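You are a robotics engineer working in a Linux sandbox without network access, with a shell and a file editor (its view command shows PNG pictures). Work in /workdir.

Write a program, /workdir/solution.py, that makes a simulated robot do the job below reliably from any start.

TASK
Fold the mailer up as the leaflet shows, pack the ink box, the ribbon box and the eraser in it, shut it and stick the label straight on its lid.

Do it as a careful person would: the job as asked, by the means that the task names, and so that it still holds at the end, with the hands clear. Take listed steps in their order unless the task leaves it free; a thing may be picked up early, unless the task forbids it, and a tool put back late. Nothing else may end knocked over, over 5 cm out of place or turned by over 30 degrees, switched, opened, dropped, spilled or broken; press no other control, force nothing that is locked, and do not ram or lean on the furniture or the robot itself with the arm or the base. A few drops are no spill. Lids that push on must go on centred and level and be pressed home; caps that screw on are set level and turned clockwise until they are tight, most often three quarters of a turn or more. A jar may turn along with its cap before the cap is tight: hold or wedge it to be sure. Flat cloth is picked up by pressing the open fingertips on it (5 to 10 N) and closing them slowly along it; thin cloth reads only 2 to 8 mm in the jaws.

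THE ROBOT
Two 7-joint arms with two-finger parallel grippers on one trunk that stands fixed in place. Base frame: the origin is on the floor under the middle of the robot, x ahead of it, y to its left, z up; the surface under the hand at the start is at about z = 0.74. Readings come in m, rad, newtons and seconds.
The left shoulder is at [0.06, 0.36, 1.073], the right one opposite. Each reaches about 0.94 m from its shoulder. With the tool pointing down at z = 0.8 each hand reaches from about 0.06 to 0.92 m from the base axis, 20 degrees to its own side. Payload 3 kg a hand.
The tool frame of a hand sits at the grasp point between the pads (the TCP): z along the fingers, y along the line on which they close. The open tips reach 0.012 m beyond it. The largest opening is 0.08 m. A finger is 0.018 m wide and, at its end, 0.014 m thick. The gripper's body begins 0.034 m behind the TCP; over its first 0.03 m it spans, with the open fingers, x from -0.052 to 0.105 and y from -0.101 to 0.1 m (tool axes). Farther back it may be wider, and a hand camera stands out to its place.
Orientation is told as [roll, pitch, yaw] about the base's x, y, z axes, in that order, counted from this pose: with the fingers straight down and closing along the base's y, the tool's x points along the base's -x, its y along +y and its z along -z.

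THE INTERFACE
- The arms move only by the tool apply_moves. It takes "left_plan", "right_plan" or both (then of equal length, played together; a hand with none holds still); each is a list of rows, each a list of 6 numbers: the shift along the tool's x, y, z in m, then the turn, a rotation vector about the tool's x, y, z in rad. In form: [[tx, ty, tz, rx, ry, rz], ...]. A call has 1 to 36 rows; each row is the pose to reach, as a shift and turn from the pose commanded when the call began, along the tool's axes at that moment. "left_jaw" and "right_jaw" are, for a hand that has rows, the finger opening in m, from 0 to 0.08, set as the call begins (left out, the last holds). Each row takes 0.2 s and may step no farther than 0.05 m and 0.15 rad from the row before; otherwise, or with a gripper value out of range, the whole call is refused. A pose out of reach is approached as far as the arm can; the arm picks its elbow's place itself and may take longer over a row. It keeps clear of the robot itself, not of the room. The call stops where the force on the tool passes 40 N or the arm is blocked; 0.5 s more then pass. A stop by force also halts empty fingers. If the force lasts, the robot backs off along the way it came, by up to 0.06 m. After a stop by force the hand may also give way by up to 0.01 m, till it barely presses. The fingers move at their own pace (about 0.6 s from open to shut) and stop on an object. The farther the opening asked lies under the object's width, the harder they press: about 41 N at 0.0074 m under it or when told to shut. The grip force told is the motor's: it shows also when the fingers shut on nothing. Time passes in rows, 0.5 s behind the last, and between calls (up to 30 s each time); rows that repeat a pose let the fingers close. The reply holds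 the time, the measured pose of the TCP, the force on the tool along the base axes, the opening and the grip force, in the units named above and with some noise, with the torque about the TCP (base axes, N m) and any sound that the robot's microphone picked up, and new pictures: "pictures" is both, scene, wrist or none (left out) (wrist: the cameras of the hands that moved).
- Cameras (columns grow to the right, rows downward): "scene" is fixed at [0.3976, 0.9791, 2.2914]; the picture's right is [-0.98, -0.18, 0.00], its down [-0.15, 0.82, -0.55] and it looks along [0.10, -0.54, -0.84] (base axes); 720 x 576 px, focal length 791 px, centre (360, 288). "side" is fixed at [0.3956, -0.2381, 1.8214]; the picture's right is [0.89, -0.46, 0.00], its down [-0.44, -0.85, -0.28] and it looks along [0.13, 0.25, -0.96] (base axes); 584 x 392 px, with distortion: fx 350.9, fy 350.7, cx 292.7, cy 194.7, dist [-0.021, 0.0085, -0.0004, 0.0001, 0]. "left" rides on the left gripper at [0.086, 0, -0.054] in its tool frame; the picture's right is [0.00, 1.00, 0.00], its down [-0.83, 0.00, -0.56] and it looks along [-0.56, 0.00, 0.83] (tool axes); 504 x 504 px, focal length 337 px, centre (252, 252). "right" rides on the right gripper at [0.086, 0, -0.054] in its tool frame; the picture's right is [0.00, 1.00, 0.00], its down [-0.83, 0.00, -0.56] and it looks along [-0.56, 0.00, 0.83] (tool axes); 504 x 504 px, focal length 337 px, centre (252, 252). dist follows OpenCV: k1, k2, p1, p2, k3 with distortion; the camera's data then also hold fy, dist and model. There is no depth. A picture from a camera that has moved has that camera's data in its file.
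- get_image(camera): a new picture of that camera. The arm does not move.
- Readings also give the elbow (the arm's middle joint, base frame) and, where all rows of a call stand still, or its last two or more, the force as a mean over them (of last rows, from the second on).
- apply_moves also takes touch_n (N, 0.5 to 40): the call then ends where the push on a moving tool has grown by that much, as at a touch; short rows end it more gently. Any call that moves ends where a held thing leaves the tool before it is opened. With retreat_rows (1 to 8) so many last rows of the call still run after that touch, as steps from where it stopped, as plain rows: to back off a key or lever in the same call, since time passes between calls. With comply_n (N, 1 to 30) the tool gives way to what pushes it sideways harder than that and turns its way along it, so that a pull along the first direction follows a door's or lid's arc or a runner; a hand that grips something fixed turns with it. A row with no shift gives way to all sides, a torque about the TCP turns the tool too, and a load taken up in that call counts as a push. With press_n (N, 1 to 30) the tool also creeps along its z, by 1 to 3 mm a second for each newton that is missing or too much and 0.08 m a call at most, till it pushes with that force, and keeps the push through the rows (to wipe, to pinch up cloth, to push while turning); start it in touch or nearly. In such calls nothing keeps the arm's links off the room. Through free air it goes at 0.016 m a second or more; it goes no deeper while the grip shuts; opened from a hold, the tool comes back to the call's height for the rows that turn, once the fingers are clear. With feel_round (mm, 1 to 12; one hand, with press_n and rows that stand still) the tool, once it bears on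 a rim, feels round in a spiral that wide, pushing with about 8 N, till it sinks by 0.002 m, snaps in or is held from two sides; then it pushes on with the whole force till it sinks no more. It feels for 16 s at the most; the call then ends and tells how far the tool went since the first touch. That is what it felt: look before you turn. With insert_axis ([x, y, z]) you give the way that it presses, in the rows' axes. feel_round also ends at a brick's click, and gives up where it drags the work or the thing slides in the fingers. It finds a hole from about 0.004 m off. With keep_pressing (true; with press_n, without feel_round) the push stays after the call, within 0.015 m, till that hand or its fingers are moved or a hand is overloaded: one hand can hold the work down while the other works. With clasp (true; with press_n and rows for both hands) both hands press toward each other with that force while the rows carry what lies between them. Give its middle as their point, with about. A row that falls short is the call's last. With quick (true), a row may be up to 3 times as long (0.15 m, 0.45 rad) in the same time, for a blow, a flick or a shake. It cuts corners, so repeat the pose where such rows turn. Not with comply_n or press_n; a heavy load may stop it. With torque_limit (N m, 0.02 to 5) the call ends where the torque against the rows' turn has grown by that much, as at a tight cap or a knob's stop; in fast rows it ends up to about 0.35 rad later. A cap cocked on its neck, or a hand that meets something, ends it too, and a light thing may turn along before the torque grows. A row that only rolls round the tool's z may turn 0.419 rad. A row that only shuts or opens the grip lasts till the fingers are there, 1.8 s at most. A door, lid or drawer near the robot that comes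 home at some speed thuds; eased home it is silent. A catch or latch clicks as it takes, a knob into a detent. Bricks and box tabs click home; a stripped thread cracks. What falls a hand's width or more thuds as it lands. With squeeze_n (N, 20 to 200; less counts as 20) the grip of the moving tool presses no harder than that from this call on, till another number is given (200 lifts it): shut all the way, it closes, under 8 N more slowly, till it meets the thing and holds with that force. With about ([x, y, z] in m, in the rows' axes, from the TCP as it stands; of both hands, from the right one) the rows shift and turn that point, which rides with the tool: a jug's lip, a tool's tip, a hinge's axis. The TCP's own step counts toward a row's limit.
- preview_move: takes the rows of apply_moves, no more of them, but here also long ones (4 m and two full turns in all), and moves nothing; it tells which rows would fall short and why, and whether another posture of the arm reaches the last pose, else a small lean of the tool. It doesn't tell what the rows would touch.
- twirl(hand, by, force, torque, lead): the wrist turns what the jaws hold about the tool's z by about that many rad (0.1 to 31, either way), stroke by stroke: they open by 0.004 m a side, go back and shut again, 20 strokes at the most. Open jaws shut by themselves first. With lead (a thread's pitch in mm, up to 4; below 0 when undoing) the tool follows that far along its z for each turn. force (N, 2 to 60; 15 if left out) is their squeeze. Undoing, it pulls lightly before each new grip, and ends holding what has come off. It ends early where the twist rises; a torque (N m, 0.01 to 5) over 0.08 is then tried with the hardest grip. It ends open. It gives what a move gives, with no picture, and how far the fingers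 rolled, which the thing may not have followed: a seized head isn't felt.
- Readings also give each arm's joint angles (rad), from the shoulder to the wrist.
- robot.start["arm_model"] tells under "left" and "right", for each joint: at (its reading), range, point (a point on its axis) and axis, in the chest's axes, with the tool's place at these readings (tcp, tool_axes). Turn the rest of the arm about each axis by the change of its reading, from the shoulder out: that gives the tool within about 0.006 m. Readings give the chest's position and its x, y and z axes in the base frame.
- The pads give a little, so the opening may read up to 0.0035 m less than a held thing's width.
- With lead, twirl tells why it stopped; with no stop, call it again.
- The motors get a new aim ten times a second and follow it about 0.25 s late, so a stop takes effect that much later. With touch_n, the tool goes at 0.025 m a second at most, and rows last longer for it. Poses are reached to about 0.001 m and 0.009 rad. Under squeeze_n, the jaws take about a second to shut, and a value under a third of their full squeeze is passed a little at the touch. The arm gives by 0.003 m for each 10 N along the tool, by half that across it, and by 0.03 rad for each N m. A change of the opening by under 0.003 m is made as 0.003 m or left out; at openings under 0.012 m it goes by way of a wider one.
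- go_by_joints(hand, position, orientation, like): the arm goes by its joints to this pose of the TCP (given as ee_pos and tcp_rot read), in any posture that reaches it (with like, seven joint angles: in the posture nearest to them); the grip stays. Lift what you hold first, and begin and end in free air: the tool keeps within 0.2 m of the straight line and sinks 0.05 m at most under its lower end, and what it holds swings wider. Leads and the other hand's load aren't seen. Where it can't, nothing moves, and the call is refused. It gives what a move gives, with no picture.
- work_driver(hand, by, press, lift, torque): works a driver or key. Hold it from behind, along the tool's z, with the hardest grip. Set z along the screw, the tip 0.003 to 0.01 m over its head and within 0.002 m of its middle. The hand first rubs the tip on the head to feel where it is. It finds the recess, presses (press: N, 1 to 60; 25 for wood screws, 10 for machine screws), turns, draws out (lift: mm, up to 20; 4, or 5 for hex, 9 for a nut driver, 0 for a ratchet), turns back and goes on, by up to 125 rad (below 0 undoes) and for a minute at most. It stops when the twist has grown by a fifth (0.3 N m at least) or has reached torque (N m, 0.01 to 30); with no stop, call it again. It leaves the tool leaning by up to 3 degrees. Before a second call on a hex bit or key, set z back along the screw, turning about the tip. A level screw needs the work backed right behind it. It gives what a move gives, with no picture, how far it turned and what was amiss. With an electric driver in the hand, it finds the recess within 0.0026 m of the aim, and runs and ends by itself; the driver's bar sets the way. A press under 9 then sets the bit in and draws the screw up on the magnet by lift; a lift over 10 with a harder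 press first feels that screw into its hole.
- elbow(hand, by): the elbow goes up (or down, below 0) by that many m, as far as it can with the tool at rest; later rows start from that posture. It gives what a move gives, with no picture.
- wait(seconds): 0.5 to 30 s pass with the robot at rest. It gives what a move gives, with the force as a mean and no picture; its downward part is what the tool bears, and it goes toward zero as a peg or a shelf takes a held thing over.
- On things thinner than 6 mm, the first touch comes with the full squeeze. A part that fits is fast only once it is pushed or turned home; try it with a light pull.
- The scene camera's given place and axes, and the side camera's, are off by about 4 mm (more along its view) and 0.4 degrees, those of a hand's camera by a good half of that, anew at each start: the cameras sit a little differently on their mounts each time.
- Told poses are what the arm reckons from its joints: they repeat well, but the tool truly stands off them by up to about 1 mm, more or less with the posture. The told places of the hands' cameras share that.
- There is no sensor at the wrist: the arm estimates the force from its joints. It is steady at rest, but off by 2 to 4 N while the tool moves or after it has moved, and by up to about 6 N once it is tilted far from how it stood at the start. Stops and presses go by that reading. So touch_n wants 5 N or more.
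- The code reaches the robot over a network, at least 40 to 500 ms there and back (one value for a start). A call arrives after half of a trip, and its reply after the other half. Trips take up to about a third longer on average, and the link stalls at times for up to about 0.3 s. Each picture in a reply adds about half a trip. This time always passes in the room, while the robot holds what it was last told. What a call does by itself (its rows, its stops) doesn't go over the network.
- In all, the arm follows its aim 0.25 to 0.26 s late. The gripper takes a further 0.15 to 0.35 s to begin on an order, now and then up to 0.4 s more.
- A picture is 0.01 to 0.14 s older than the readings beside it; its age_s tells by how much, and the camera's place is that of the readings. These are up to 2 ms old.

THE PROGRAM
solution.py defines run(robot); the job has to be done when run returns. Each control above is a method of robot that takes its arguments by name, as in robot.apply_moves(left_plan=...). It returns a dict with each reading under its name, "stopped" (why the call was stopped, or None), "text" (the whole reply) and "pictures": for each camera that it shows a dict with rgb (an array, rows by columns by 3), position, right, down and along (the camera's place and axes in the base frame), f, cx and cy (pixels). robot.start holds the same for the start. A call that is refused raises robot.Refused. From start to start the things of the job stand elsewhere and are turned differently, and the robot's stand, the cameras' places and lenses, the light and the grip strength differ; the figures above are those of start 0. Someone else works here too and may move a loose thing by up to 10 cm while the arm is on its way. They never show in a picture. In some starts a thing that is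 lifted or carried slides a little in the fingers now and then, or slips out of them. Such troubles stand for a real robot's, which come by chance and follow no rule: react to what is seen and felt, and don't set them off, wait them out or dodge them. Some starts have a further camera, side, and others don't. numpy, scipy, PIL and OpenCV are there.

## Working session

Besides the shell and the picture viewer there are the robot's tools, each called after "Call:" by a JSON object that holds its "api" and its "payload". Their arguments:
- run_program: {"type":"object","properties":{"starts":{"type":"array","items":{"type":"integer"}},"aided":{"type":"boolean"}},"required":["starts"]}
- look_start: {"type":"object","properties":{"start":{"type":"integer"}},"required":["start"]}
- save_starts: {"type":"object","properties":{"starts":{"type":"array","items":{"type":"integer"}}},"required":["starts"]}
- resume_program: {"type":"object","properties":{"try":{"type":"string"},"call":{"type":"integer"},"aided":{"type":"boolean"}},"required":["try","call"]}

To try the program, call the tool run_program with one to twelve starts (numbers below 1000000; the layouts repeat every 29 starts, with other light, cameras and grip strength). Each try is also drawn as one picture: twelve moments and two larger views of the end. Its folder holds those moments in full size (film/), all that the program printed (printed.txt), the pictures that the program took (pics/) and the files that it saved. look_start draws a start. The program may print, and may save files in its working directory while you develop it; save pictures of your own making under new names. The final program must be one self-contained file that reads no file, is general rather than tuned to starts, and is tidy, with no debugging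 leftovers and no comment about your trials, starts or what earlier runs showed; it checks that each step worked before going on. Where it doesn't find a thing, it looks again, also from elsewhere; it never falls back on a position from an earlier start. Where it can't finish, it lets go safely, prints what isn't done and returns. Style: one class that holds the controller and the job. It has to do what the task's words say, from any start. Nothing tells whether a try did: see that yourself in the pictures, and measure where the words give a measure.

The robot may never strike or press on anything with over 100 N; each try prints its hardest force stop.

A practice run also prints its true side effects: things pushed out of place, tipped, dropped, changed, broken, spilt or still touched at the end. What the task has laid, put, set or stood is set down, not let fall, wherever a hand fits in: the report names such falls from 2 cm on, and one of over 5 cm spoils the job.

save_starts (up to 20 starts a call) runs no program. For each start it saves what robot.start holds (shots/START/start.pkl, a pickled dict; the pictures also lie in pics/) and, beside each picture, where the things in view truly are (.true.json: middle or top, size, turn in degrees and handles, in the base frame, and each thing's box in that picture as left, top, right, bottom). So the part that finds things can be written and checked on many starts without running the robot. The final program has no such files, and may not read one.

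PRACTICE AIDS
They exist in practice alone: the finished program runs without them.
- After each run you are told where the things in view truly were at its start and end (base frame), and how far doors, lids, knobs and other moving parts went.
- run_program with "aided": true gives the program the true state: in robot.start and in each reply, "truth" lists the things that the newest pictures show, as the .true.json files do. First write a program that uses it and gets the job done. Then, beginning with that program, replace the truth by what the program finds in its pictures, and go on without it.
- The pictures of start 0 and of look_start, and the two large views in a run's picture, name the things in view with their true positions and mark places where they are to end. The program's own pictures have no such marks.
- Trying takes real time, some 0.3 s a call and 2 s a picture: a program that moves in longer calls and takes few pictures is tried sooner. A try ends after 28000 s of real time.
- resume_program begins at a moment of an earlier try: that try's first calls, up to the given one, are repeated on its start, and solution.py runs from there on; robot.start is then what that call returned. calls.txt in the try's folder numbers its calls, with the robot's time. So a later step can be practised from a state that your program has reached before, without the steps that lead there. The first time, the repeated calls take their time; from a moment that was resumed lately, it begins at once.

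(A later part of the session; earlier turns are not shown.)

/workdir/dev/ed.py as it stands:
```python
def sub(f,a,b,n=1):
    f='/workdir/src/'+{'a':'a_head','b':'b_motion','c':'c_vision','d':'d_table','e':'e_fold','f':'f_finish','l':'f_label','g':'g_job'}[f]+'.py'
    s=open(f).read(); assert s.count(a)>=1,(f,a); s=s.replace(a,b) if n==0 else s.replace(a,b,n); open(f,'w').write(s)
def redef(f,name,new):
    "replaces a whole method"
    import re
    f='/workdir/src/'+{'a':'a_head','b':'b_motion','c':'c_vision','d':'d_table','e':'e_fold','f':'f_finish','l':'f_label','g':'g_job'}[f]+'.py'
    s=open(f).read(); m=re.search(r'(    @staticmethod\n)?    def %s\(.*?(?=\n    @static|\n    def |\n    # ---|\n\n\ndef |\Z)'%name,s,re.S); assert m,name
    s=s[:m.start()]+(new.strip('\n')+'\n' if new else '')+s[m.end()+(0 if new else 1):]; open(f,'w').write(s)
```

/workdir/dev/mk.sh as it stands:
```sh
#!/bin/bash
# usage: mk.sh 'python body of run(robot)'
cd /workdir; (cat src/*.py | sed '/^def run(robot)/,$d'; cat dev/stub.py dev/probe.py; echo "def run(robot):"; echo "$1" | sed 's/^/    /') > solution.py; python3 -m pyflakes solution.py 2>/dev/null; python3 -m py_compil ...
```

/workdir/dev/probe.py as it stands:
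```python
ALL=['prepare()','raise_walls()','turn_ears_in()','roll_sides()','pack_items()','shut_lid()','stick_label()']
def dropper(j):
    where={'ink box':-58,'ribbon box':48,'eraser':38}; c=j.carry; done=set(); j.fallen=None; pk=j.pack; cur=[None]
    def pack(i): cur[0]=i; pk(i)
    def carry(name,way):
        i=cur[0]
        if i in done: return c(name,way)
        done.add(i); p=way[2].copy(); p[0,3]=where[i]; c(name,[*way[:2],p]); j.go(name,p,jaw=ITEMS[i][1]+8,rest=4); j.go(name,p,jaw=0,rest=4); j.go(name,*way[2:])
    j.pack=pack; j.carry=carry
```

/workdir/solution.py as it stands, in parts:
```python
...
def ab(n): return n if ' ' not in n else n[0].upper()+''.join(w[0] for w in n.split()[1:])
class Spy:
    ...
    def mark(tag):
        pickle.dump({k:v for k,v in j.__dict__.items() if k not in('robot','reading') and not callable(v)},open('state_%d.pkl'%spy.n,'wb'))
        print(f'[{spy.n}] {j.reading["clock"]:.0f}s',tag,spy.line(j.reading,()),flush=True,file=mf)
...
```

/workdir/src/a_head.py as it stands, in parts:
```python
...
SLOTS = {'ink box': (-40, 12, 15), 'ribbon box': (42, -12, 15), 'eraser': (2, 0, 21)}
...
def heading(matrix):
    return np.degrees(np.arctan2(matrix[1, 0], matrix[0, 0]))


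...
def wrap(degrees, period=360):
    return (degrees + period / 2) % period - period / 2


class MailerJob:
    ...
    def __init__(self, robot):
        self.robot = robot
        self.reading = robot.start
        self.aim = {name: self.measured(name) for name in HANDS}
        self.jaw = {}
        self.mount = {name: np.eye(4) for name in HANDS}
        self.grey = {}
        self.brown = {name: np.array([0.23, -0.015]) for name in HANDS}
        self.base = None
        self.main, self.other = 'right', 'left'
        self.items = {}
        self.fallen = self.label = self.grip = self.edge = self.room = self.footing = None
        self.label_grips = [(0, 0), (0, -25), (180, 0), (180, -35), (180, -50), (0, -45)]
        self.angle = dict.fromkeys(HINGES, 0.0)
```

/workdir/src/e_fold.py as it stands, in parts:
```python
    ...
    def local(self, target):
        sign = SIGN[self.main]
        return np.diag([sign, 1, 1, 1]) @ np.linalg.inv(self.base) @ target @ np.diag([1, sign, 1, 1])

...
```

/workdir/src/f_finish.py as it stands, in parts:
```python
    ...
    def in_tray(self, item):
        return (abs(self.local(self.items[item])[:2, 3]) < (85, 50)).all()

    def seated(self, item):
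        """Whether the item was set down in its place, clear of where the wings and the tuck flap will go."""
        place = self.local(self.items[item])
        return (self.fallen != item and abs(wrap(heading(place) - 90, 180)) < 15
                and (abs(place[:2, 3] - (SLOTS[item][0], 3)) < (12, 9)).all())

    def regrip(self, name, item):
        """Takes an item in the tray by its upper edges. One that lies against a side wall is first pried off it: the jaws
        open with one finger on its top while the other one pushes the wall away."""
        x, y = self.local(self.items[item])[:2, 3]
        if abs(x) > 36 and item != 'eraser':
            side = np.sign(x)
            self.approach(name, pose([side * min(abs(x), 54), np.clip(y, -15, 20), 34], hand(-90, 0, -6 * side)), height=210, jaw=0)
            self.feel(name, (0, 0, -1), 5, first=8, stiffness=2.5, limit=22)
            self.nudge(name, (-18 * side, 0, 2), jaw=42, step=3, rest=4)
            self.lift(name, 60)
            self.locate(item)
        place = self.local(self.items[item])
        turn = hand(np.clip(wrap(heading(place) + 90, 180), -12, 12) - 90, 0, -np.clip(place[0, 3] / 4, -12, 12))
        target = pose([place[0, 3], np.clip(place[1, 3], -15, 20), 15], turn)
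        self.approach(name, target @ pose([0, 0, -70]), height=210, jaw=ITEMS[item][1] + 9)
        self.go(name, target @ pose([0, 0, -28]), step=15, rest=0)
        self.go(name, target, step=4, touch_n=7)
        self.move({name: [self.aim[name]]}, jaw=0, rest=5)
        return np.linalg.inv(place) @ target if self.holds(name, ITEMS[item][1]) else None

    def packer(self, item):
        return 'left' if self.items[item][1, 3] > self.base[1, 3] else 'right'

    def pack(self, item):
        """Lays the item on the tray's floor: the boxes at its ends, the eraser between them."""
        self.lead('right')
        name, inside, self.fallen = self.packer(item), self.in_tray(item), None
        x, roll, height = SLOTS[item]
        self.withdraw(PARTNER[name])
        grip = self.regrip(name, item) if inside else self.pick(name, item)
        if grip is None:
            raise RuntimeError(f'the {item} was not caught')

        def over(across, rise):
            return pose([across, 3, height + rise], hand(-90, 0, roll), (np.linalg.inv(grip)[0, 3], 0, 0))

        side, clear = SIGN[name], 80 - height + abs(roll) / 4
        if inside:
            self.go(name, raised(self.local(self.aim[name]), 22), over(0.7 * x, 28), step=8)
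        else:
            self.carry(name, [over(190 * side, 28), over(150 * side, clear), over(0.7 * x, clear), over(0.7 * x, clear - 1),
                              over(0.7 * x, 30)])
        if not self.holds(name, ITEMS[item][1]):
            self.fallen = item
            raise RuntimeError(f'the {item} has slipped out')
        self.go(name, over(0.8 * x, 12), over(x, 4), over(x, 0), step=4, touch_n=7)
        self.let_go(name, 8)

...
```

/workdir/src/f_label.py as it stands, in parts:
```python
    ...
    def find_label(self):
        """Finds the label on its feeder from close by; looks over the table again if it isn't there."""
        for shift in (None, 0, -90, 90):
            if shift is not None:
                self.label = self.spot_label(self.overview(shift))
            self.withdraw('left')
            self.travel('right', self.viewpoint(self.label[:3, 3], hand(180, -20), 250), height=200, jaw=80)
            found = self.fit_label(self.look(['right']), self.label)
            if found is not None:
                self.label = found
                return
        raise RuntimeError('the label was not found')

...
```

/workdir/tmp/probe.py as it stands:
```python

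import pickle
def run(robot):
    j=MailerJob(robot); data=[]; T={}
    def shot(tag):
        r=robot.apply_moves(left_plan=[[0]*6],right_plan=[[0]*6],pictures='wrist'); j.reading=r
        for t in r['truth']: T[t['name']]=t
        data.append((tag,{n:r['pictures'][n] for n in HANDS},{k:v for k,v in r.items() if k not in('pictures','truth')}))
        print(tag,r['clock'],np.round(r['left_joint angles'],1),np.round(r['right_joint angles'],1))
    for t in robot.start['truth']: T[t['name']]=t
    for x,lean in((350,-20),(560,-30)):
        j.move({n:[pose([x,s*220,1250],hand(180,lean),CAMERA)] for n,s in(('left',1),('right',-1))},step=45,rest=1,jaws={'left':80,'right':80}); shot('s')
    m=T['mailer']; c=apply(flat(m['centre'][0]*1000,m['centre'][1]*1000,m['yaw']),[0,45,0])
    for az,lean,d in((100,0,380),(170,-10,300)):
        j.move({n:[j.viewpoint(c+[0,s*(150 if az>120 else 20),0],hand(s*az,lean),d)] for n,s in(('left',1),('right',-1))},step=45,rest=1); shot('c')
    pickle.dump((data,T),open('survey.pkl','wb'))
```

```bash
cd /workdir/dev; python3 - <<'E'
from ed import *
sub('f','''        return (self.fallen != item and abs(wrap(heading(place) - 90, 180)) < 15
                and (abs(place[:2, 3] - (SLOTS[item][0], 3)) < (12, 9)).all())''',
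'''        return abs(wrap(heading(place) - 90, 180)) < 15 and (abs(place[:2, 3] - (SLOTS[item][0], 3)) < (12, 9)).all()''')
sub('f','"""Whether the item was set down in its place,','"""Whether the item lies in its place,')
sub('f','''        x, y = self.local(self.items[item])[:2, 3]
        if abs(x) > 36 and item != 'eraser':
            side = np.sign(x)
''','''        for _ in range(3):
            x, y = self.local(self.items[item])[:2, 3]
            if abs(x) < 41 or item == 'eraser':
                break
            side = np.sign(x)
''')
sub('f',"name, inside, self.fallen = self.packer(item), self.in_tray(item), None","name, inside = self.packer(item), self.in_tray(item)")
sub('f',"            self.fallen = item\n","")
sub('a',"self.fallen = self.label =","self.label =")
E
cd ..; sed -i 's/ j.fallen=None;//' dev/probe.py; grep -n "fallen" src/*; cat src/c_vision.py src/f_label.py
```

```text
    # ---------------------------------------------------------------- seeing

    def camera(self, view):
        """The calibrated pose of the camera that took the picture."""
        return view['told'] @ self.mount[view['hand']]

    def project(self, view, points):
        local = apply(np.linalg.inv(self.camera(view)), points)
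        return view['f'] * local[..., :2] / np.maximum(local[..., 2:], 1) + (view['cx'], view['cy']) - PIXEL

    @staticmethod
    def sample(image, pixels, outside=0):
        pixels = pixels.astype(np.float32)
        return cv2.remap(image, pixels[..., 0], pixels[..., 1], cv2.INTER_LINEAR, borderValue=outside)

    @staticmethod
    def paint(image, pixels, value=1):
        """Fills the convex hull of the pixels."""
        cv2.fillConvexPoly(image, cv2.convexHull(np.round(16 * pixels.clip(-4000, 4000)).astype(np.int32)), value, shift=4)

    def hand_parts(self, name):
        """The corners of boxes that enclose the hand."""
        half = 500 * self.reading[name + '_opening']
        boxes = [[(-12, 12), (sign * (half - 2), sign * (half + depth)), span]
                 for sign in (-1, 1) for depth, span in ((18, (-20, 2)), (30, (-50, -18)))]
        boxes += [[(-30, 30), (-105, 105), (-115, -44)], [(-55, 108), (-22, 22), (-105, -50)],
                  [(-55, 55), (-55, 55), (-280, -115)]]
        return [apply(self.measured(name), corners(*box)) for box in boxes]

    def develop(self, name, picture):
        """A picture with its camera, its colours relative to the table's, and where no hand hides the view."""
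        axes = np.array([picture['right'], picture['down'], picture['along']]).T
        view = {'hand': name, 'told': pose(1000 * np.array(picture['position']), Rotation.from_matrix(axes).as_matrix()),
                'f': picture['f'], 'cx': picture['cx'], 'cy': picture['cy']}
        hidden = np.zeros(picture['rgb'].shape[:2], np.uint8)
        ahead = np.linalg.inv(view['told'])
        for owner in HANDS:
            for part in self.hand_parts(owner)[:4 if owner == name else None]:
                if apply(ahead, part)[:, 2].min() > 5:
                    self.paint(hidden, self.project(view, part))
        view['clear'] = 1 - cv2.dilate(hidden, np.ones((9, 9), np.uint8))
        rgb = cv2.GaussianBlur(picture['rgb'].astype(np.float32), (0, 0), 0.7) + 2
        if name not in self.grey:
            pixels = self.project(view, GRID[(abs(GRID[..., 0] - 550) < 150) & (abs(GRID[..., 1]) < 500)][None])
            colours = self.sample(rgb, pixels)[self.sample(view['clear'], pixels) > 0]
            shares = colours / colours.sum(1, keepdims=True)
            grey = np.full(3, 1 / 3)
            for width in (0.07, 0.04, 0.02, 0.02):
                grey = np.median(shares[np.linalg.norm(shares - grey, axis=1) < width], axis=0)
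            self.grey[name] = 3 * grey
        rgb /= self.grey[name].astype(np.float32)
        view['light'] = rgb.mean(2)
        view['level'] = np.median(view['light'])
        red, green, blue = np.moveaxis(rgb / view['light'][..., None], 2, 0)
        view['tint'] = np.dstack([(red - blue) / 2, (red + blue) / 2 - green])
        view['card'] = self.cardness(view)
        return view

    def look(self, names=HANDS):
        """Fresh views from these hands."""
        self.reading = self.robot.apply_moves(**{name + '_plan': [[0.0] * 6] for name in names}, pictures='wrist')
        return [self.develop(name, self.reading['pictures'][name]) for name in names]

    def cardness(self, view):
        """From 0 to 1: how much each pixel has the card's colour."""
        brown = self.brown[view['hand']]
        share = view['tint'] @ brown / (brown @ brown)
        aside = np.linalg.norm(view['tint'] - share[..., None] * brown, axis=2)
        return (np.clip((share - 0.3) / 0.4, 0, 1) * (aside < 0.1) * (share < 1.9)).astype(np.float32)

    @staticmethod
    def panel_frames(base, angle):
        frames = {'base': base}
        for name in HINGES:
            parent, (x, y), hinge, _ = PANELS[name]
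            point = (x * hinge, y * hinge, CARD / 2)
            frames[name] = frames[parent] @ pose(point, spin(np.radians(angle[name]) * np.array([y, -x, 0])), point)
        return frames

    @staticmethod
    def panel_corners(frames, name, height):
        outline = PANELS[name][3]
        return apply(frames[name], np.c_[outline, np.full(len(outline), height)])

    def silhouette(self, view, frames):
        mask = np.zeros_like(view['clear'])
        for name in frames:
            self.paint(mask, self.project(view, np.r_[self.panel_corners(frames, name, 0),
                                                      self.panel_corners(frames, name, CARD)]))
        return mask

    def outline_errors(self, view, frames, window):
        """Points on the model's outline, their panels, how far the card's edge is seen outside them (px),
        and how they move in that direction (px per mm)."""
        points, normals, owners = [], [], []
        for name in frames:
            outline = self.panel_corners(frames, name, CARD / 2)
            pixels = self.project(view, outline)
            edges = np.roll(pixels, -1, 0) - pixels
            lengths = np.linalg.norm(edges, axis=1) + 1e-9
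            outward = edges[:, ::-1] * [1, -1] / lengths[:, None]
            outward *= np.sign(((pixels - pixels.mean(0)) * outward).sum())
            for a, b, normal, length in zip(outline, np.roll(outline, -1, 0), outward, lengths):
                count = int(min(length, np.linalg.norm(b - a)) / 4)
                points.append(a + (np.arange(count)[:, None] + 0.5) / max(count, 1) * (b - a))
                normals += [normal] * count
                owners += [name] * count
        points, normals, owners = np.concatenate(points), np.array(normals), np.array(owners)
        pixels = self.project(view, points)
        slopes = np.stack([((self.project(view, points + 0.01 * step) - pixels) * normals).sum(1) * 100
                           for step in np.eye(3)], 1)
        thickness = abs((slopes * [frames[name][:3, 2] for name in owners]).sum(1)) * CARD / 2
        offsets = np.arange(-window, window) + 0.5
        lines = pixels[:, None] + (thickness[:, None] + offsets)[..., None] * normals[:, None]
        expected = self.sample(self.silhouette(view, frames), lines)
        keep = ((expected == (offsets < 0)) | (abs(offsets) < 2)).all(1) & self.sample(view['clear'], lines).all(1)
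        errors = self.sample(view['card'], lines).sum(1) - window
        return points[keep], owners[keep], errors[keep], slopes[keep]

    def fit(self, views, loose=(), calibrate=False, windows=(16, 16, 10, 10, 6, 6, 4, 4, 4)):
        """Fits the mailer's place, the `loose` hinges and, if asked, the cameras' mounts to the card's outline.
        Returns the share of the outline that agrees."""
        loose = list(loose)
        spreads = np.array([30, 30, 0.2] + [0.3] * len(loose) + ([3] * 3 + [0.005] * 3) * 2 * calibrate)
        carried = {name: [name] for name in PANELS}
        for name in HINGES[::-1]:
            carried[PANELS[name][0]] += carried[name]
        total = np.zeros(len(spreads))
        if calibrate:
            total[-12:] = np.ravel([[mount[:3, 3], Rotation.from_matrix(mount[:3, :3]).as_rotvec()] for mount in self.mount.values()])
        for window in windows:
            frames = self.panel_frames(self.base, self.angle)
            blocks, errors = [], []
            for view in views:
                points, owners, error, slopes = self.outline_errors(view, frames, window)
                block = np.zeros((len(points), len(spreads)))
                block[:, :2] = slopes[:, :2]
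                block[:, 2] = np.cross(points - self.base[:3, 3], slopes)[:, 2]
                for column, name in enumerate(loose, 3):
                    _, (x, y), hinge, _ = PANELS[name]
                    arms = points - apply(frames[name], (x * hinge, y * hinge, CARD / 2))
                    block[:, column] = (np.cross(arms, slopes) @ frames[name][:3, :3] @ (y, -x, 0)
                                        * np.isin(owners, carried[name]))
                if calibrate:
                    camera, first = self.camera(view), 3 + len(loose) + 6 * HANDS.index(view['hand'])
                    block[:, first:first + 3] = -slopes @ camera[:3, :3]
                    block[:, first + 3:first + 6] = -np.cross(points - camera[:3, 3], slopes) @ camera[:3, :3]
                blocks.append(block)
                errors.append(error)
            block, errors = np.concatenate(blocks), np.concatenate(errors)
            weights = 0.2 / (1 + (errors / (0.3 * window)) ** 2) ** (2 if window < 10 else 0.5)
            change = np.linalg.solve(block.T * weights @ block + np.diag(spreads ** -2.0),
                                     block.T @ (weights * errors) - total / spreads ** 2)
            total += change
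            self.base = pose(self.base[:3, 3] + [*change[:2], 0], spin([0, 0, change[2]]) @ self.base[:3, :3])
            for name, step in zip(loose, change[3:]):
                self.angle[name] += np.degrees(step)
            for name, step in zip(HANDS, change[3 + len(loose):].reshape(-1, 6)):
                self.mount[name] = self.mount[name] @ pose(step[:3], spin(step[3:]))
        return np.mean(abs(errors) < 2) if len(errors) > 30 else 0.0

    def overlap(self, views, place, angle):
        """How well the model covers the card in the views, were it in this place and these hinges changed."""
        frames = self.panel_frames(place, {**self.angle, **angle})
        return sum((2 * view['card'][self.silhouette(view, frames) & view['clear'] > 0] - 1).sum() for view in views)

    def find_item(self, views, item):
        """The item's frame, from the outline of its colour in the view that shows it best, or None."""
        length, width, height = ITEMS[item]
        block = corners((-length / 2, length / 2), (-width / 2, width / 2), (0, height))
        directions = np.array([cos(np.arange(0, 360, 10)), sin(np.arange(0, 360, 10))])
        best, found = 0.45, None
        for view in views:
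            warm, pink = np.moveaxis(view['tint'], 2, 0)
            colour = {'ink box': warm < -0.07, 'ribbon box': (warm > 0.15) & (pink < -0.12),
                      'eraser': (warm > 0.03) & (pink > 0.09)}[item]
            colour = cv2.morphologyEx((colour & (view['light'] > 30)) * view['clear'], cv2.MORPH_OPEN, np.ones((3, 3), np.uint8))
            pale = (view['light'] > 1.45 * view['level']) & (view['card'] < 0.5)
            mask = cv2.morphologyEx((colour | pale) & view['clear'], cv2.MORPH_OPEN, np.ones((3, 3), np.uint8))
            count, labels = cv2.connectedComponents(cv2.morphologyEx(mask, cv2.MORPH_CLOSE, np.ones((5, 5), np.uint8)))
            votes = np.bincount(labels[colour > 0], minlength=count)[1:]
            for label in [1 + index for index in np.argsort(-votes)[:3] if votes[index] > 80]:
                pixels = np.argwhere(labels == label)[:, ::-1]
                centre = self.ground(view, pixels.mean(0), height)
                if not 100 < centre[0] < 1000 or abs(centre[1]) > 700:
                    continue
                reach = pixels @ directions
                trusted = self.sample(view['clear'], (pixels[reach.argmax(0)] + 3 * directions.T)[None])[0]

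                def errors(guess):
                    shown = self.project(view, apply(flat(*guess[:3]), block))
                    return np.r_[((shown @ directions).max(0) - reach.max(0) + guess[3]) * (0.05 + trusted), guess[3]]

                place = flat(*min((least_squares(errors, [*centre[:2], yaw, 0], loss='soft_l1') for yaw in (0, 60, 120)),
                                  key=lambda result: result.cost).x[:3])
                model, seen = np.zeros_like(mask), np.zeros_like(mask)
                self.paint(model, self.project(view, apply(place, block)))
                self.paint(seen, pixels)
                score = (model & seen).sum() / (model | seen).sum() * trusted.mean()
                if score > best:
                    best, found = score, place
        return found

    def ground(self, view, pixel, height):
        """Where the pixel's ray meets the level `height` above the table."""
        camera = self.camera(view)
        ray = camera[:3, :3] @ [*(pixel + PIXEL - (view['cx'], view['cy'])), view['f']]
        return camera[:3, 3] + ray * (TABLE + height - camera[2, 3]) / ray[2]

    # ---------------------------------------------------------------- the label
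    # Its frame has the origin in its middle and y along its length, toward the feeder's roll.

    def label_contrast(self, views, place, depth):
        """How much brighter the label's rim is than its surroundings, were it in this place."""
        sides = [(normal, along * np.array([normal[1], normal[0], 0])) for normal in np.r_[np.eye(3)[:2], -np.eye(3)[:2]]
                 for along in np.linspace(-0.9, 0.9, 16)]
        lines = apply(place, [[(normal + along) * (30, 40, 0) + offset * depth * normal for offset in (-1, -0.5, 0.5, 1)]
                              for normal, along in sides])
        steps = []
        for view in views:
            pixels = self.project(view, lines)
            light = self.sample(view['light'], pixels) / view['level']
            steps.append(light @ (0.5, 0.5, -0.5, -0.5) * self.sample(view['clear'], pixels).all(1))
        return np.mean(steps)

    def fit_label(self, views, place):
        """The label's frame near `place` and in its plane, or None if there is no label."""
        for depth in (12, 6, 3, 1.5):
            place = climb(lambda guess: self.label_contrast(views, guess, depth), place, (depth / 3, depth / 8))
        self.mark('label contrast %.2f' % self.label_contrast(views, place, 3))
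        return place if self.label_contrast(views, place, 3) > 0.3 else None

    def spot_label(self, views):
        """Where something looks most like the white label between the dark cheeks of a feeder that faces the robot."""
        pixels = [self.project(view, GRID + (0, 0, FEEDER)) for view in views]
        seen = sum(self.sample(view['clear'], at) for view, at in zip(views, pixels))
        shade = sum(self.sample(np.clip(2 * np.log(view['light'] / view['level']), -1, 1) * view['clear'], at)
                    for view, at in zip(views, pixels))
        shade = (shade / np.maximum(seen, 1)).astype(np.float32)
        best, found, middle = -np.inf, None, 22
        for yaw in range(-160, -19, 7):
            template = np.zeros((2 * middle + 1,) * 2)
            for weight, across, along in ((1, (-26, 26), (-36, 36)), (0.4, (-28, 28), (54, 76)), (-0.4, (-30, 30), (-56, -47)),
                                          (-0.5, (36, 43), (-5, 45)), (-0.5, (-43, -36), (-5, 45))):
                part = np.zeros_like(template)
                self.paint(part, self.cells(apply(flat(*GRID[middle, middle, :2], yaw), corners(across, along, [0]))))
                template += weight * part / part.sum()
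            score = cv2.filter2D(shade, -1, template, borderType=cv2.BORDER_CONSTANT)
            if score.max() > best:
                best, found = score.max(), raised(flat(*GRID.reshape(-1, 3)[score.argmax(), :2], yaw), FEEDER)
        self.mark('label spot %.2f' % best)
        return found

    def find_label(self):
        """Finds the label on its feeder from close by; looks over the table again if it isn't there."""
        for shift in (None, 0, -90, 90):
            if shift is not None:
                self.label = self.spot_label(self.overview(shift))
            self.withdraw('left')
            self.travel('right', self.viewpoint(self.label[:3, 3], hand(180, -20), 250), height=200, jaw=80)
            found = self.fit_label(self.look(['right']), self.label)
            if found is not None:
                self.label = found
                return
        raise RuntimeError('the label was not found')

    def peel_path(self, azimuth, lean, slant):
        """Poses down to the label's free end, under it, up to where the jaws shut on it, and away with it."""
        turn, rise = rot('x', slant) @ hand(azimuth, lean), 4 * abs(sin(lean)) - FEEDER
        path = [self.label @ pose([0, y, z + rise], turn) for y, z in
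                ((-20, 125), (-38, 85), (-38, 60), (-27, 60), (-24, 64), (-23, 69), (-27, 76), (-34, 95), (-34, 150), (-15, 200))]
        return [pose(AIR, path[0][:3, :3]), *path]

    def holding(self, y, z, extra=0):
        """The right hand's pose that has the pinched end of the label at this place over the lid."""
        slant = 40 - 10 * abs(self.grip[0, 2]) + extra
        return pose([20, y, z], rot('x', slant - 90), (0, self.grip[1, 3], 0)) @ self.grip

    def choose_grip(self):
        """The first way to hold the label in which the arm can both peel it and lay it, if possible with some reserve."""
        for extra in (4, 0):
            for azimuth, lean in self.label_grips:
                self.travel('right', pose(AIR, hand(azimuth - 90)), height=230, jaw=24)
                self.grip = pose([0, -29 - 3 * abs(sin(lean)), 0], rot('x', 90) @ hand(azimuth, lean))
                paths = [self.peel_path(azimuth, lean, 28 + extra),
                         [self.base @ self.holding(y, z, extra) for y, z in ((-20, 175), (-28, 70), (-70, 110), (-70, 200))]]
                if not any('short by' in self.robot.preview_move(right_plan=self.rows('right', path))['text'] for path in paths):
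                    self.label_grips.sort(key=lambda other: other == (azimuth, lean))
                    self.mark('grip %d %d %d' % (azimuth, lean, extra))
                    return azimuth, lean
        raise RuntimeError('the label is out of reach')

    def peel_label(self):
        """Slips the slanted jaws over the label's free end, pinches it and peels it off upward."""
        self.find_label()
        path = self.peel_path(*self.choose_grip(), 28)
        self.move({'right': path[:2]}, turn=5)
        self.settle({'right': path[2]})
        self.move({'right': path[3:7]}, step=5, rest=2)
        self.move({'right': [path[6]]}, jaw=0, rest=5)
        self.mark('pinched')
        self.move({'right': path[7:10]}, step=6, rest=0)
        self.move({'right': path[10:]}, step=15)
        self.mark('peeled')

    def label_held(self):
        """Brings the right hand over the lid, where the left camera sees whether and how it holds the label."""
        if self.jaw.get('right') != 0:
            return False
        self.lead('right')
        self.straighten('right', pose(AIR, hand(self.label_grips[-1][0] - 90)))
        self.go('right', self.holding(-20, 175), turn=5)
        self.settle({'right': self.placed(self.holding(-10, 140))})
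        self.approach('left', self.viewpoint((20, 10, 115), hand(90, 10), 250), height=230, jaw=80)
        held = self.fit_label(self.look(['left']), self.aim['right'] @ np.linalg.inv(self.grip))
        if held is not None:
            self.grip = np.linalg.inv(held) @ self.aim['right']
            self.mark('held %s %.1f' % (self.grip[:2, 3].round(1), heading(self.grip)))
        return held is not None

    def lay_label(self):
        """Sets the label's far edge on the lid, lays the rest down and lets go while the left hand holds it on."""
        def tips(angle, slack):
            return self.holding(*polar(40 - self.grip[1, 3] - slack, 180 - angle) + (40, 59.5))

        low = 11 + 3 * abs(self.grip[0, 2])
        self.go('left', pose([20, 75, 130], hand(90, 35)), jaw=20)
        self.go('right', raised(tips(52, 0), 8), tips(52, 0), tips(44, 0.3), tips(36, 0.7), tips(26, 1.2), tips(17, 1.8), tips(low, 2.3),
                step=4, rest=2)
        self.mark('laid')
        self.go('left', pose([20, 50, 85], hand(90, 35)), pose([20, 27, 70], hand(90, 35)), step=15, rest=2)
        self.hold_down('left', 9)
        self.nudge('right', (0, 0, 2), jaw=6, rest=4)
        self.go('right', *[pose([0, *shift]) @ self.local(self.aim['right']) for shift in ((-6, 5), (-14, 9), (-24, 13), (-42, 35))], step=6)
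        self.mark('released')
        self.lift('left', 60)
        self.withdraw('right')

    def rub_label(self):
        """Dabs the label on from the lid's hinge toward its front, which also presses the lid home."""
        self.lead('left')

        def finger(y, z):
            return pose([-20, y, z], hand(-90))

        self.approach('left', finger(12, 68), jaw=0)
        self.hold_down('left', 10)
        depth = self.local(self.aim['left'])[2, 3]
        self.go('left', finger(12, 70), step=4)
        for y in range(28, -34, -12):
            pressed = finger(y, depth + (y - 12) / 18)
            self.go('left', finger(y, 70), *[raised(pressed, rise) for rise in (11, 8, 7, 6, 5, 4, 3, 1.5, 0)], rest=2)
            self.go('left', finger(y, 60), finger(y, 64), finger(y, 70))

    def labelled(self):
        """Whether the lid is shut and the label lies straight on it."""
        if self.inspect({'lid': 90}) > 8:
            return False
        self.withdraw('right')
        self.travel('left', self.base @ self.viewpoint((20, 0, 60), hand(180, -20), 250), jaw=80)
        found = self.fit_label(self.look(['left']), self.base @ pose([20, 0, 59.5]))
        if found is None:
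            return False
        found = np.linalg.inv(self.base) @ found
        self.mark('label at %s %.1f' % (found[:2, 3].round(1), heading(found)))
        return abs(heading(found)) < 5 and (abs(found[:2, 3]) < (50, 10)).all()
```

```bash
cd /workdir; cat > dev/final.sh <<'E'
#!/bin/bash
# builds the stripped, self-contained solution.py
cd /workdir; cat src/*.py | grep -v 'self\.mark(' > solution.py; python3 -m pyflakes solution.py 2>/dev/null; python3 -m py_compile solution.py; grep -n 'ab(' solution.py | grep -v 'rub_lab\|_label(' ; wc -l solution.py
E
chmod +x dev/final.sh; dev/final.sh; grep -n "self.mark" src/e_fold.py; dev/mk.sh 'dev(robot,["work()"])'
```

```text
1631 solution.py
101:            self.mark('inspect %.2f ' % agreement + ' '.join('%s=%.0f' % (ab(h), self.angle[h]) for h in hinges) + ' |')
325:                self.mark('click')
```

Call:
{"api": "run_program", "payload": {"starts": [2,4,5,6,7,9,10,11,12,13,15,22], "aided": true}}

```text
start 2: the program ran to its end; ended at 754 s after 351 calls; force stops 0; side effects: none; picture: runs/108_start2/film.png
truly, at the start (base frame, m): mailer middle [0.476, 0.051, 0.741], turned 28.0 degrees; ink box middle [0.423, 0.411, 0.749], turned -11.0 degrees; mailer inside top [0.474, 0.054, 0.743], turned 28.0 degrees; ribbon box middle [0.545, 0.335, 0.748], turned 27.0 degrees; eraser middle [0.308, -0.22, 0.748], turned -180.0 degrees; label middle [0.375, -0.295, 0.799], turned -88.0 degrees; mailer right lid wing middle [0.491, 0.239, 0.741], turned to 0.0 degrees (shut 90.0, open 0.0); mailer tuck flap middle [0.365, 0.256, 0.741], turned to -0.0 degrees (shut 90.0, open 0.0); mailer lid middle [0.4, 0.19, 0.741], turned to -0.0 degrees (shut 90.0, open 0.0); mailer right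 back ear middle [0.537, 0.173, 0.741], turned to 0.0 degrees (shut 90.0, open 0.0); mailer back wall middle [0.438, 0.121, 0.741], turned to -0.0 degrees (shut 90.0, open 0.0); mailer left lid wing middle [0.31, 0.142, 0.741], turned to 0.0 degrees (shut 90.0, open 0.0); label feeder middle [0.413, -0.294, 0.775], turned -88.0 degrees; mailer front wall middle [0.514, -0.019, 0.741], turned to 0.0 degrees (shut 90.0, open 0.0); mailer right outer wall middle [0.583, 0.109, 0.741], turned to -0.0 degrees (shut 90.0, open 0.0); mailer right wall top middle [0.611, 0.124, 0.741], turned to -0.0 degrees (shut 90.0, open 0.0)
truly, at the end (base frame, m): mailer middle [0.36, 0.078, 0.741], turned -88.0 degrees; ink box middle [0.423, 0.411, 0.749], turned -11.0 degrees; mailer inside top [0.364, 0.078, 0.743], turned -88.0 degrees; ribbon box middle [0.591, 0.341, 0.748], turned 20.0 degrees; eraser middle [0.535, -0.19, 0.748], turned 179.0 degrees; label middle [0.375, -0.295, 0.799], turned -88.0 degrees; mailer right lid wing middle [0.459, -0.021, 0.838], turned to 0.1 degrees (shut 90.0, open 0.0); mailer left lid wing middle [0.453, 0.184, 0.838], turned to -0.0 degrees (shut 90.0, open 0.0); mailer tuck flap middle [0.477, 0.082, 0.909], turned to 1.3 degrees (shut 90.0, open 0.0); mailer lid middle [0.456, 0.081, 0.838], turned to 15.4 degrees (shut 90.0, open 0.0); mailer left back ear middle [0.405, 0.177, 0.776], turned to 70.2 degrees (shut 90.0, open 0.0); mailer right back ear middle [0.429, -0.032, 0.764], turned to -0.4 degrees (shut 90.0, open 0.0); mailer right front ear middle [0.305, -0.035, 0.768], turned to -14.9 degrees (shut 90.0, open 0.0); mailer left front ear middle [0.298, 0.188, 0.768], turned to -14.9 degrees (shut 90.0, open 0.0); mailer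 right wall top middle [0.365, -0.075, 0.742], turned to -0.3 degrees (shut 90.0, open 0.0); mailer right outer wall middle [0.364, -0.044, 0.742], turned to 0.0 degrees (shut 90.0, open 0.0)
truly, parts that move: mailer right lid wing turns from 90 (shut) to 0 (open) degrees: 0 at the start, 0 to 0.1 on the way, 0.1 at the end; mailer tuck flap turns from 90 (shut) to 0 (open) degrees: -0 at the start, -0 to 8.2 on the way, 1.3 at the end; mailer lid turns from 90 (shut) to 0 (open) degrees: -0 at the start, -0 to 37.8 on the way, 15.4 at the end; mailer right back ear turns from 90 (shut) to 0 (open) degrees: 0 at the start, -0.6 to 0.3 on the way, -0.4 at the end; mailer back wall turns from 90 (shut) to 0 (open) degrees: -0 at the start, -0 to 64.4 on the way, 57.9 at the end; mailer left lid wing turns from 90 (shut) to 0 (open) degrees: 0 at the start, 0 to 0 on the way, -0 at the end; mailer front wall turns from 90 (shut) to 0 (open) degrees: 0 at the start, 0 to 151.3 on the way, 87.1 at the end; mailer right outer wall turns from 90 (shut) to 0 (open) degrees: -0 at the start, -0.4 to 0.1 on the way, 0 at the end
trouble: a pose is out of reach
trouble: a pose is out of reach
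trouble: a pose is out of reach
trouble: a pose is out of reach
trouble: the step did not work
not done: turn ears in, roll sides, pack items, shut lid, stick label

start 4: the program ran to its end; ended at 1266 s after 596 calls; force stops 0; side effects: none; picture: runs/108_start4/film.png
truly, at the start (base frame, m): mailer middle [0.413, -0.049, 0.741], turned 19.0 degrees; ink box middle [0.361, 0.313, 0.749], turned -81.0 degrees; mailer inside top [0.412, -0.045, 0.743], turned 19.0 degrees; ribbon box middle [0.539, 0.192, 0.748], turned 159.0 degrees; eraser middle [0.341, -0.247, 0.748], turned -28.0 degrees; label middle [0.38, -0.369, 0.799], turned -82.0 degrees; label feeder middle [0.417, -0.364, 0.775], turned -82.0 degrees; mailer right lid wing middle [0.458, 0.135, 0.741], turned to 0.0 degrees (shut 90.0, open 0.0); mailer right back ear middle [0.494, 0.062, 0.741], turned to 0.0 degrees (shut 90.0, open 0.0); mailer right inner wall middle [0.588, 0.012, 0.741], turned to -0.0 degrees (shut 90.0, open 0.0); mailer right wall top middle [0.559, 0.002, 0.741], turned to -0.0 degrees (shut 90.0, open 0.0); mailer right outer wall middle [0.529, -0.009, 0.741], turned to -0.0 degrees (shut 90.0, open 0.0); mailer front wall middle [0.44, -0.124, 0.741], turned to 0.0 degrees (shut 90.0, open 0.0); mailer right front ear middle [0.545, -0.086, 0.741], turned to -0.0 degrees (shut 90.0, open 0.0); mailer lid middle [0.361, 0.101, 0.741], turned to -0.0 degrees (shut 90.0, open 0.0); mailer tuck flap middle [0.337, 0.171, 0.741], turned to -0.0 degrees (shut 90.0, open 0.0)
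truly, at the end (base frame, m): mailer middle [0.383, 0.021, 0.741], turned -85.0 degrees; ink box middle [0.381, 0.061, 0.752], turned 7.0 degrees; mailer inside top [0.387, 0.022, 0.743], turned -85.0 degrees; ribbon box middle [0.382, -0.022, 0.751], turned -175.0 degrees; eraser middle [0.384, 0.018, 0.751], turned 6.0 degrees; label middle [0.385, -0.001, 0.798], turned -84.0 degrees; label feeder middle [0.417, -0.364, 0.775], turned -82.0 degrees; mailer left wall top middle [0.374, 0.111, 0.799], turned to 88.0 degrees (shut 90.0, open 0.0); mailer right wall top middle [0.391, -0.069, 0.799], turned to 87.0 degrees (shut 90.0, open 0.0); mailer left back ear middle [0.403, 0.114, 0.768], turned to 89.4 degrees (shut 90.0, open 0.0); mailer left outer wall middle [0.374, 0.114, 0.77], turned to 89.5 degrees (shut 90.0, open 0.0); mailer left inner wall middle [0.375, 0.107, 0.771], turned to 91.3 degrees (shut 90.0, open 0.0); mailer left lid wing middle [0.377, 0.098, 0.776], turned to 103.2 degrees (shut 90.0, open 0.0); mailer right outer wall middle [0.391, -0.072, 0.77], turned to 89.5 degrees (shut 90.0, open 0.0); mailer right back ear middle [0.42, -0.066, 0.768], turned to 89.4 degrees (shut 90.0, open 0.0); mailer left front ear middle [0.345, 0.108, 0.769], turned to 89.4 degrees (shut 90.0, open 0.0)
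truly, parts that move: mailer right lid wing turns from 90 (shut) to 0 (open) degrees: 0 at the start, -0.5 to 167.8 on the way, 89.4 at the end; mailer right back ear turns from 90 (shut) to 0 (open) degrees: 0 at the start, -0.3 to 148.8 on the way, 89.4 at the end; mailer right inner wall turns from 90 (shut) to 0 (open) degrees: -0 at the start, -0.1 to 154.4 on the way, 92.2 at the end; mailer right wall top turns from 90 (shut) to 0 (open) degrees: -0 at the start, -0.5 to 90 on the way, 87 at the end; mailer right outer wall turns from 90 (shut) to 0 (open) degrees: -0 at the start, -0.1 to 90.5 on the way, 89.5 at the end; mailer front wall turns from 90 (shut) to 0 (open) degrees: 0 at the start, 0 to 151.4 on the way, 89.3 at the end; mailer right front ear turns from 90 (shut) to 0 (open) degrees: -0 at the start, -36.1 to 146.3 on the way, 89.4 at the end; mailer lid turns from 90 (shut) to 0 (open) degrees: -0 at the start, -58.6 to 91.5 on the way, 91.5 at the end
done

start 5: the program ran to its end; ended at 505 s after 244 calls; force stops 0; side effects: none; picture: runs/108_start5/film.png
truly, at the start (base frame, m): mailer middle [0.343, 0.099, 0.741], turned -89.0 degrees; ink box middle [0.6, 0.305, 0.749], turned 147.0 degrees; mailer inside top [0.347, 0.099, 0.743], turned -89.0 degrees; ribbon box middle [0.447, 0.388, 0.748], turned -24.0 degrees; eraser middle [0.38, -0.286, 0.748], turned -8.0 degrees; label middle [0.559, -0.169, 0.799], turned -73.0 degrees; label feeder middle [0.595, -0.158, 0.775], turned -73.0 degrees; leaflet middle [0.782, 0.029, 0.873], turned -88.0 degrees; mailer right lid wing middle [0.503, -0.001, 0.741], turned to 0.0 degrees (shut 90.0, open 0.0); mailer left lid wing middle [0.501, 0.204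, 0.741], turned to 0.0 degrees (shut 90.0, open 0.0); mailer left back ear middle [0.42, 0.213, 0.741], turned to 0.0 degrees (shut 90.0, open 0.0); mailer right back ear middle [0.423, -0.012, 0.741], turned to 0.0 degrees (shut 90.0, open 0.0); mailer left inner wall middle [0.341, 0.284, 0.741], turned to -0.0 degrees (shut 90.0, open 0.0); mailer left wall top middle [0.341, 0.253, 0.741], turned to -0.0 degrees (shut 90.0, open 0.0); mailer left outer wall middle [0.342, 0.221, 0.741], turned to -0.0 degrees (shut 90.0, open 0.0); mailer right inner wall middle [0.345, -0.085, 0.741], turned to -0.0 degrees (shut 90.0, open 0.0)
truly, at the end (base frame, m): mailer middle [0.367, 0.148, 0.741], turned -90.0 degrees; ink box middle [0.619, 0.33, 0.749], turned 147.0 degrees; mailer inside top [0.371, 0.148, 0.743], turned -90.0 degrees; ribbon box middle [0.488, 0.431, 0.748], turned -24.0 degrees; eraser middle [0.38, -0.286, 0.748], turned -8.0 degrees; label middle [0.559, -0.169, 0.799], turned -73.0 degrees; mailer right lid wing middle [0.468, 0.045, 0.835], turned to 0.0 degrees (shut 90.0, open 0.0); mailer left lid wing middle [0.469, 0.251, 0.835], turned to 0.0 degrees (shut 90.0, open 0.0); mailer tuck flap middle [0.492, 0.148, 0.906], turned to 1.4 degrees (shut 90.0, open 0.0); mailer lid middle [0.468, 0.148, 0.835], turned to 17.1 degrees (shut 90.0, open 0.0); mailer right back ear middle [0.434, 0.036, 0.763], turned to -0.6 degrees (shut 90.0, open 0.0); mailer left back ear middle [0.435, 0.261, 0.763], turned to -0.6 degrees (shut 90.0, open 0.0); mailer right front ear middle [0.304, 0.036, 0.766], turned to -0.0 degrees (shut 90.0, open 0.0); mailer left front ear middle [0.305, 0.261, 0.766], turned to 0.0 degrees (shut 90.0, open 0.0);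 mailer right wall top middle [0.367, -0.005, 0.742], turned to -0.4 degrees (shut 90.0, open 0.0); mailer left wall top middle [0.367, 0.302, 0.742], turned to 0.1 degrees (shut 90.0, open 0.0)
truly, parts that move: mailer right lid wing turns from 90 (shut) to 0 (open) degrees: 0 at the start, 0 to 0 on the way, 0 at the end; mailer left lid wing turns from 90 (shut) to 0 (open) degrees: 0 at the start, 0 to 0 on the way, 0 at the end; mailer left back ear turns from 90 (shut) to 0 (open) degrees: 0 at the start, -0.7 to 0.1 on the way, -0.6 at the end; mailer right back ear turns from 90 (shut) to 0 (open) degrees: 0 at the start, -0.7 to 0 on the way, -0.6 at the end; mailer left inner wall turns from 90 (shut) to 0 (open) degrees: -0 at the start, -0 to 0.1 on the way, 0.1 at the end; mailer left wall top turns from 90 (shut) to 0 (open) degrees: -0 at the start, -0 to 0.1 on the way, 0.1 at the end; mailer left outer wall turns from 90 (shut) to 0 (open) degrees: -0 at the start, -0.1 to 0.1 on the way, 0 at the end; mailer right inner wall turns from 90 (shut) to 0 (open) degrees: -0 at the start, -0.1 to 0.7 on the way, 0.4 at the end
trouble: a pose is out of reach
trouble: a pose is out of reach
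trouble: a pose is out of reach
trouble: a pose is out of reach
trouble: the step did not work
not done: raise walls, turn ears in, roll sides, pack items, shut lid, stick label

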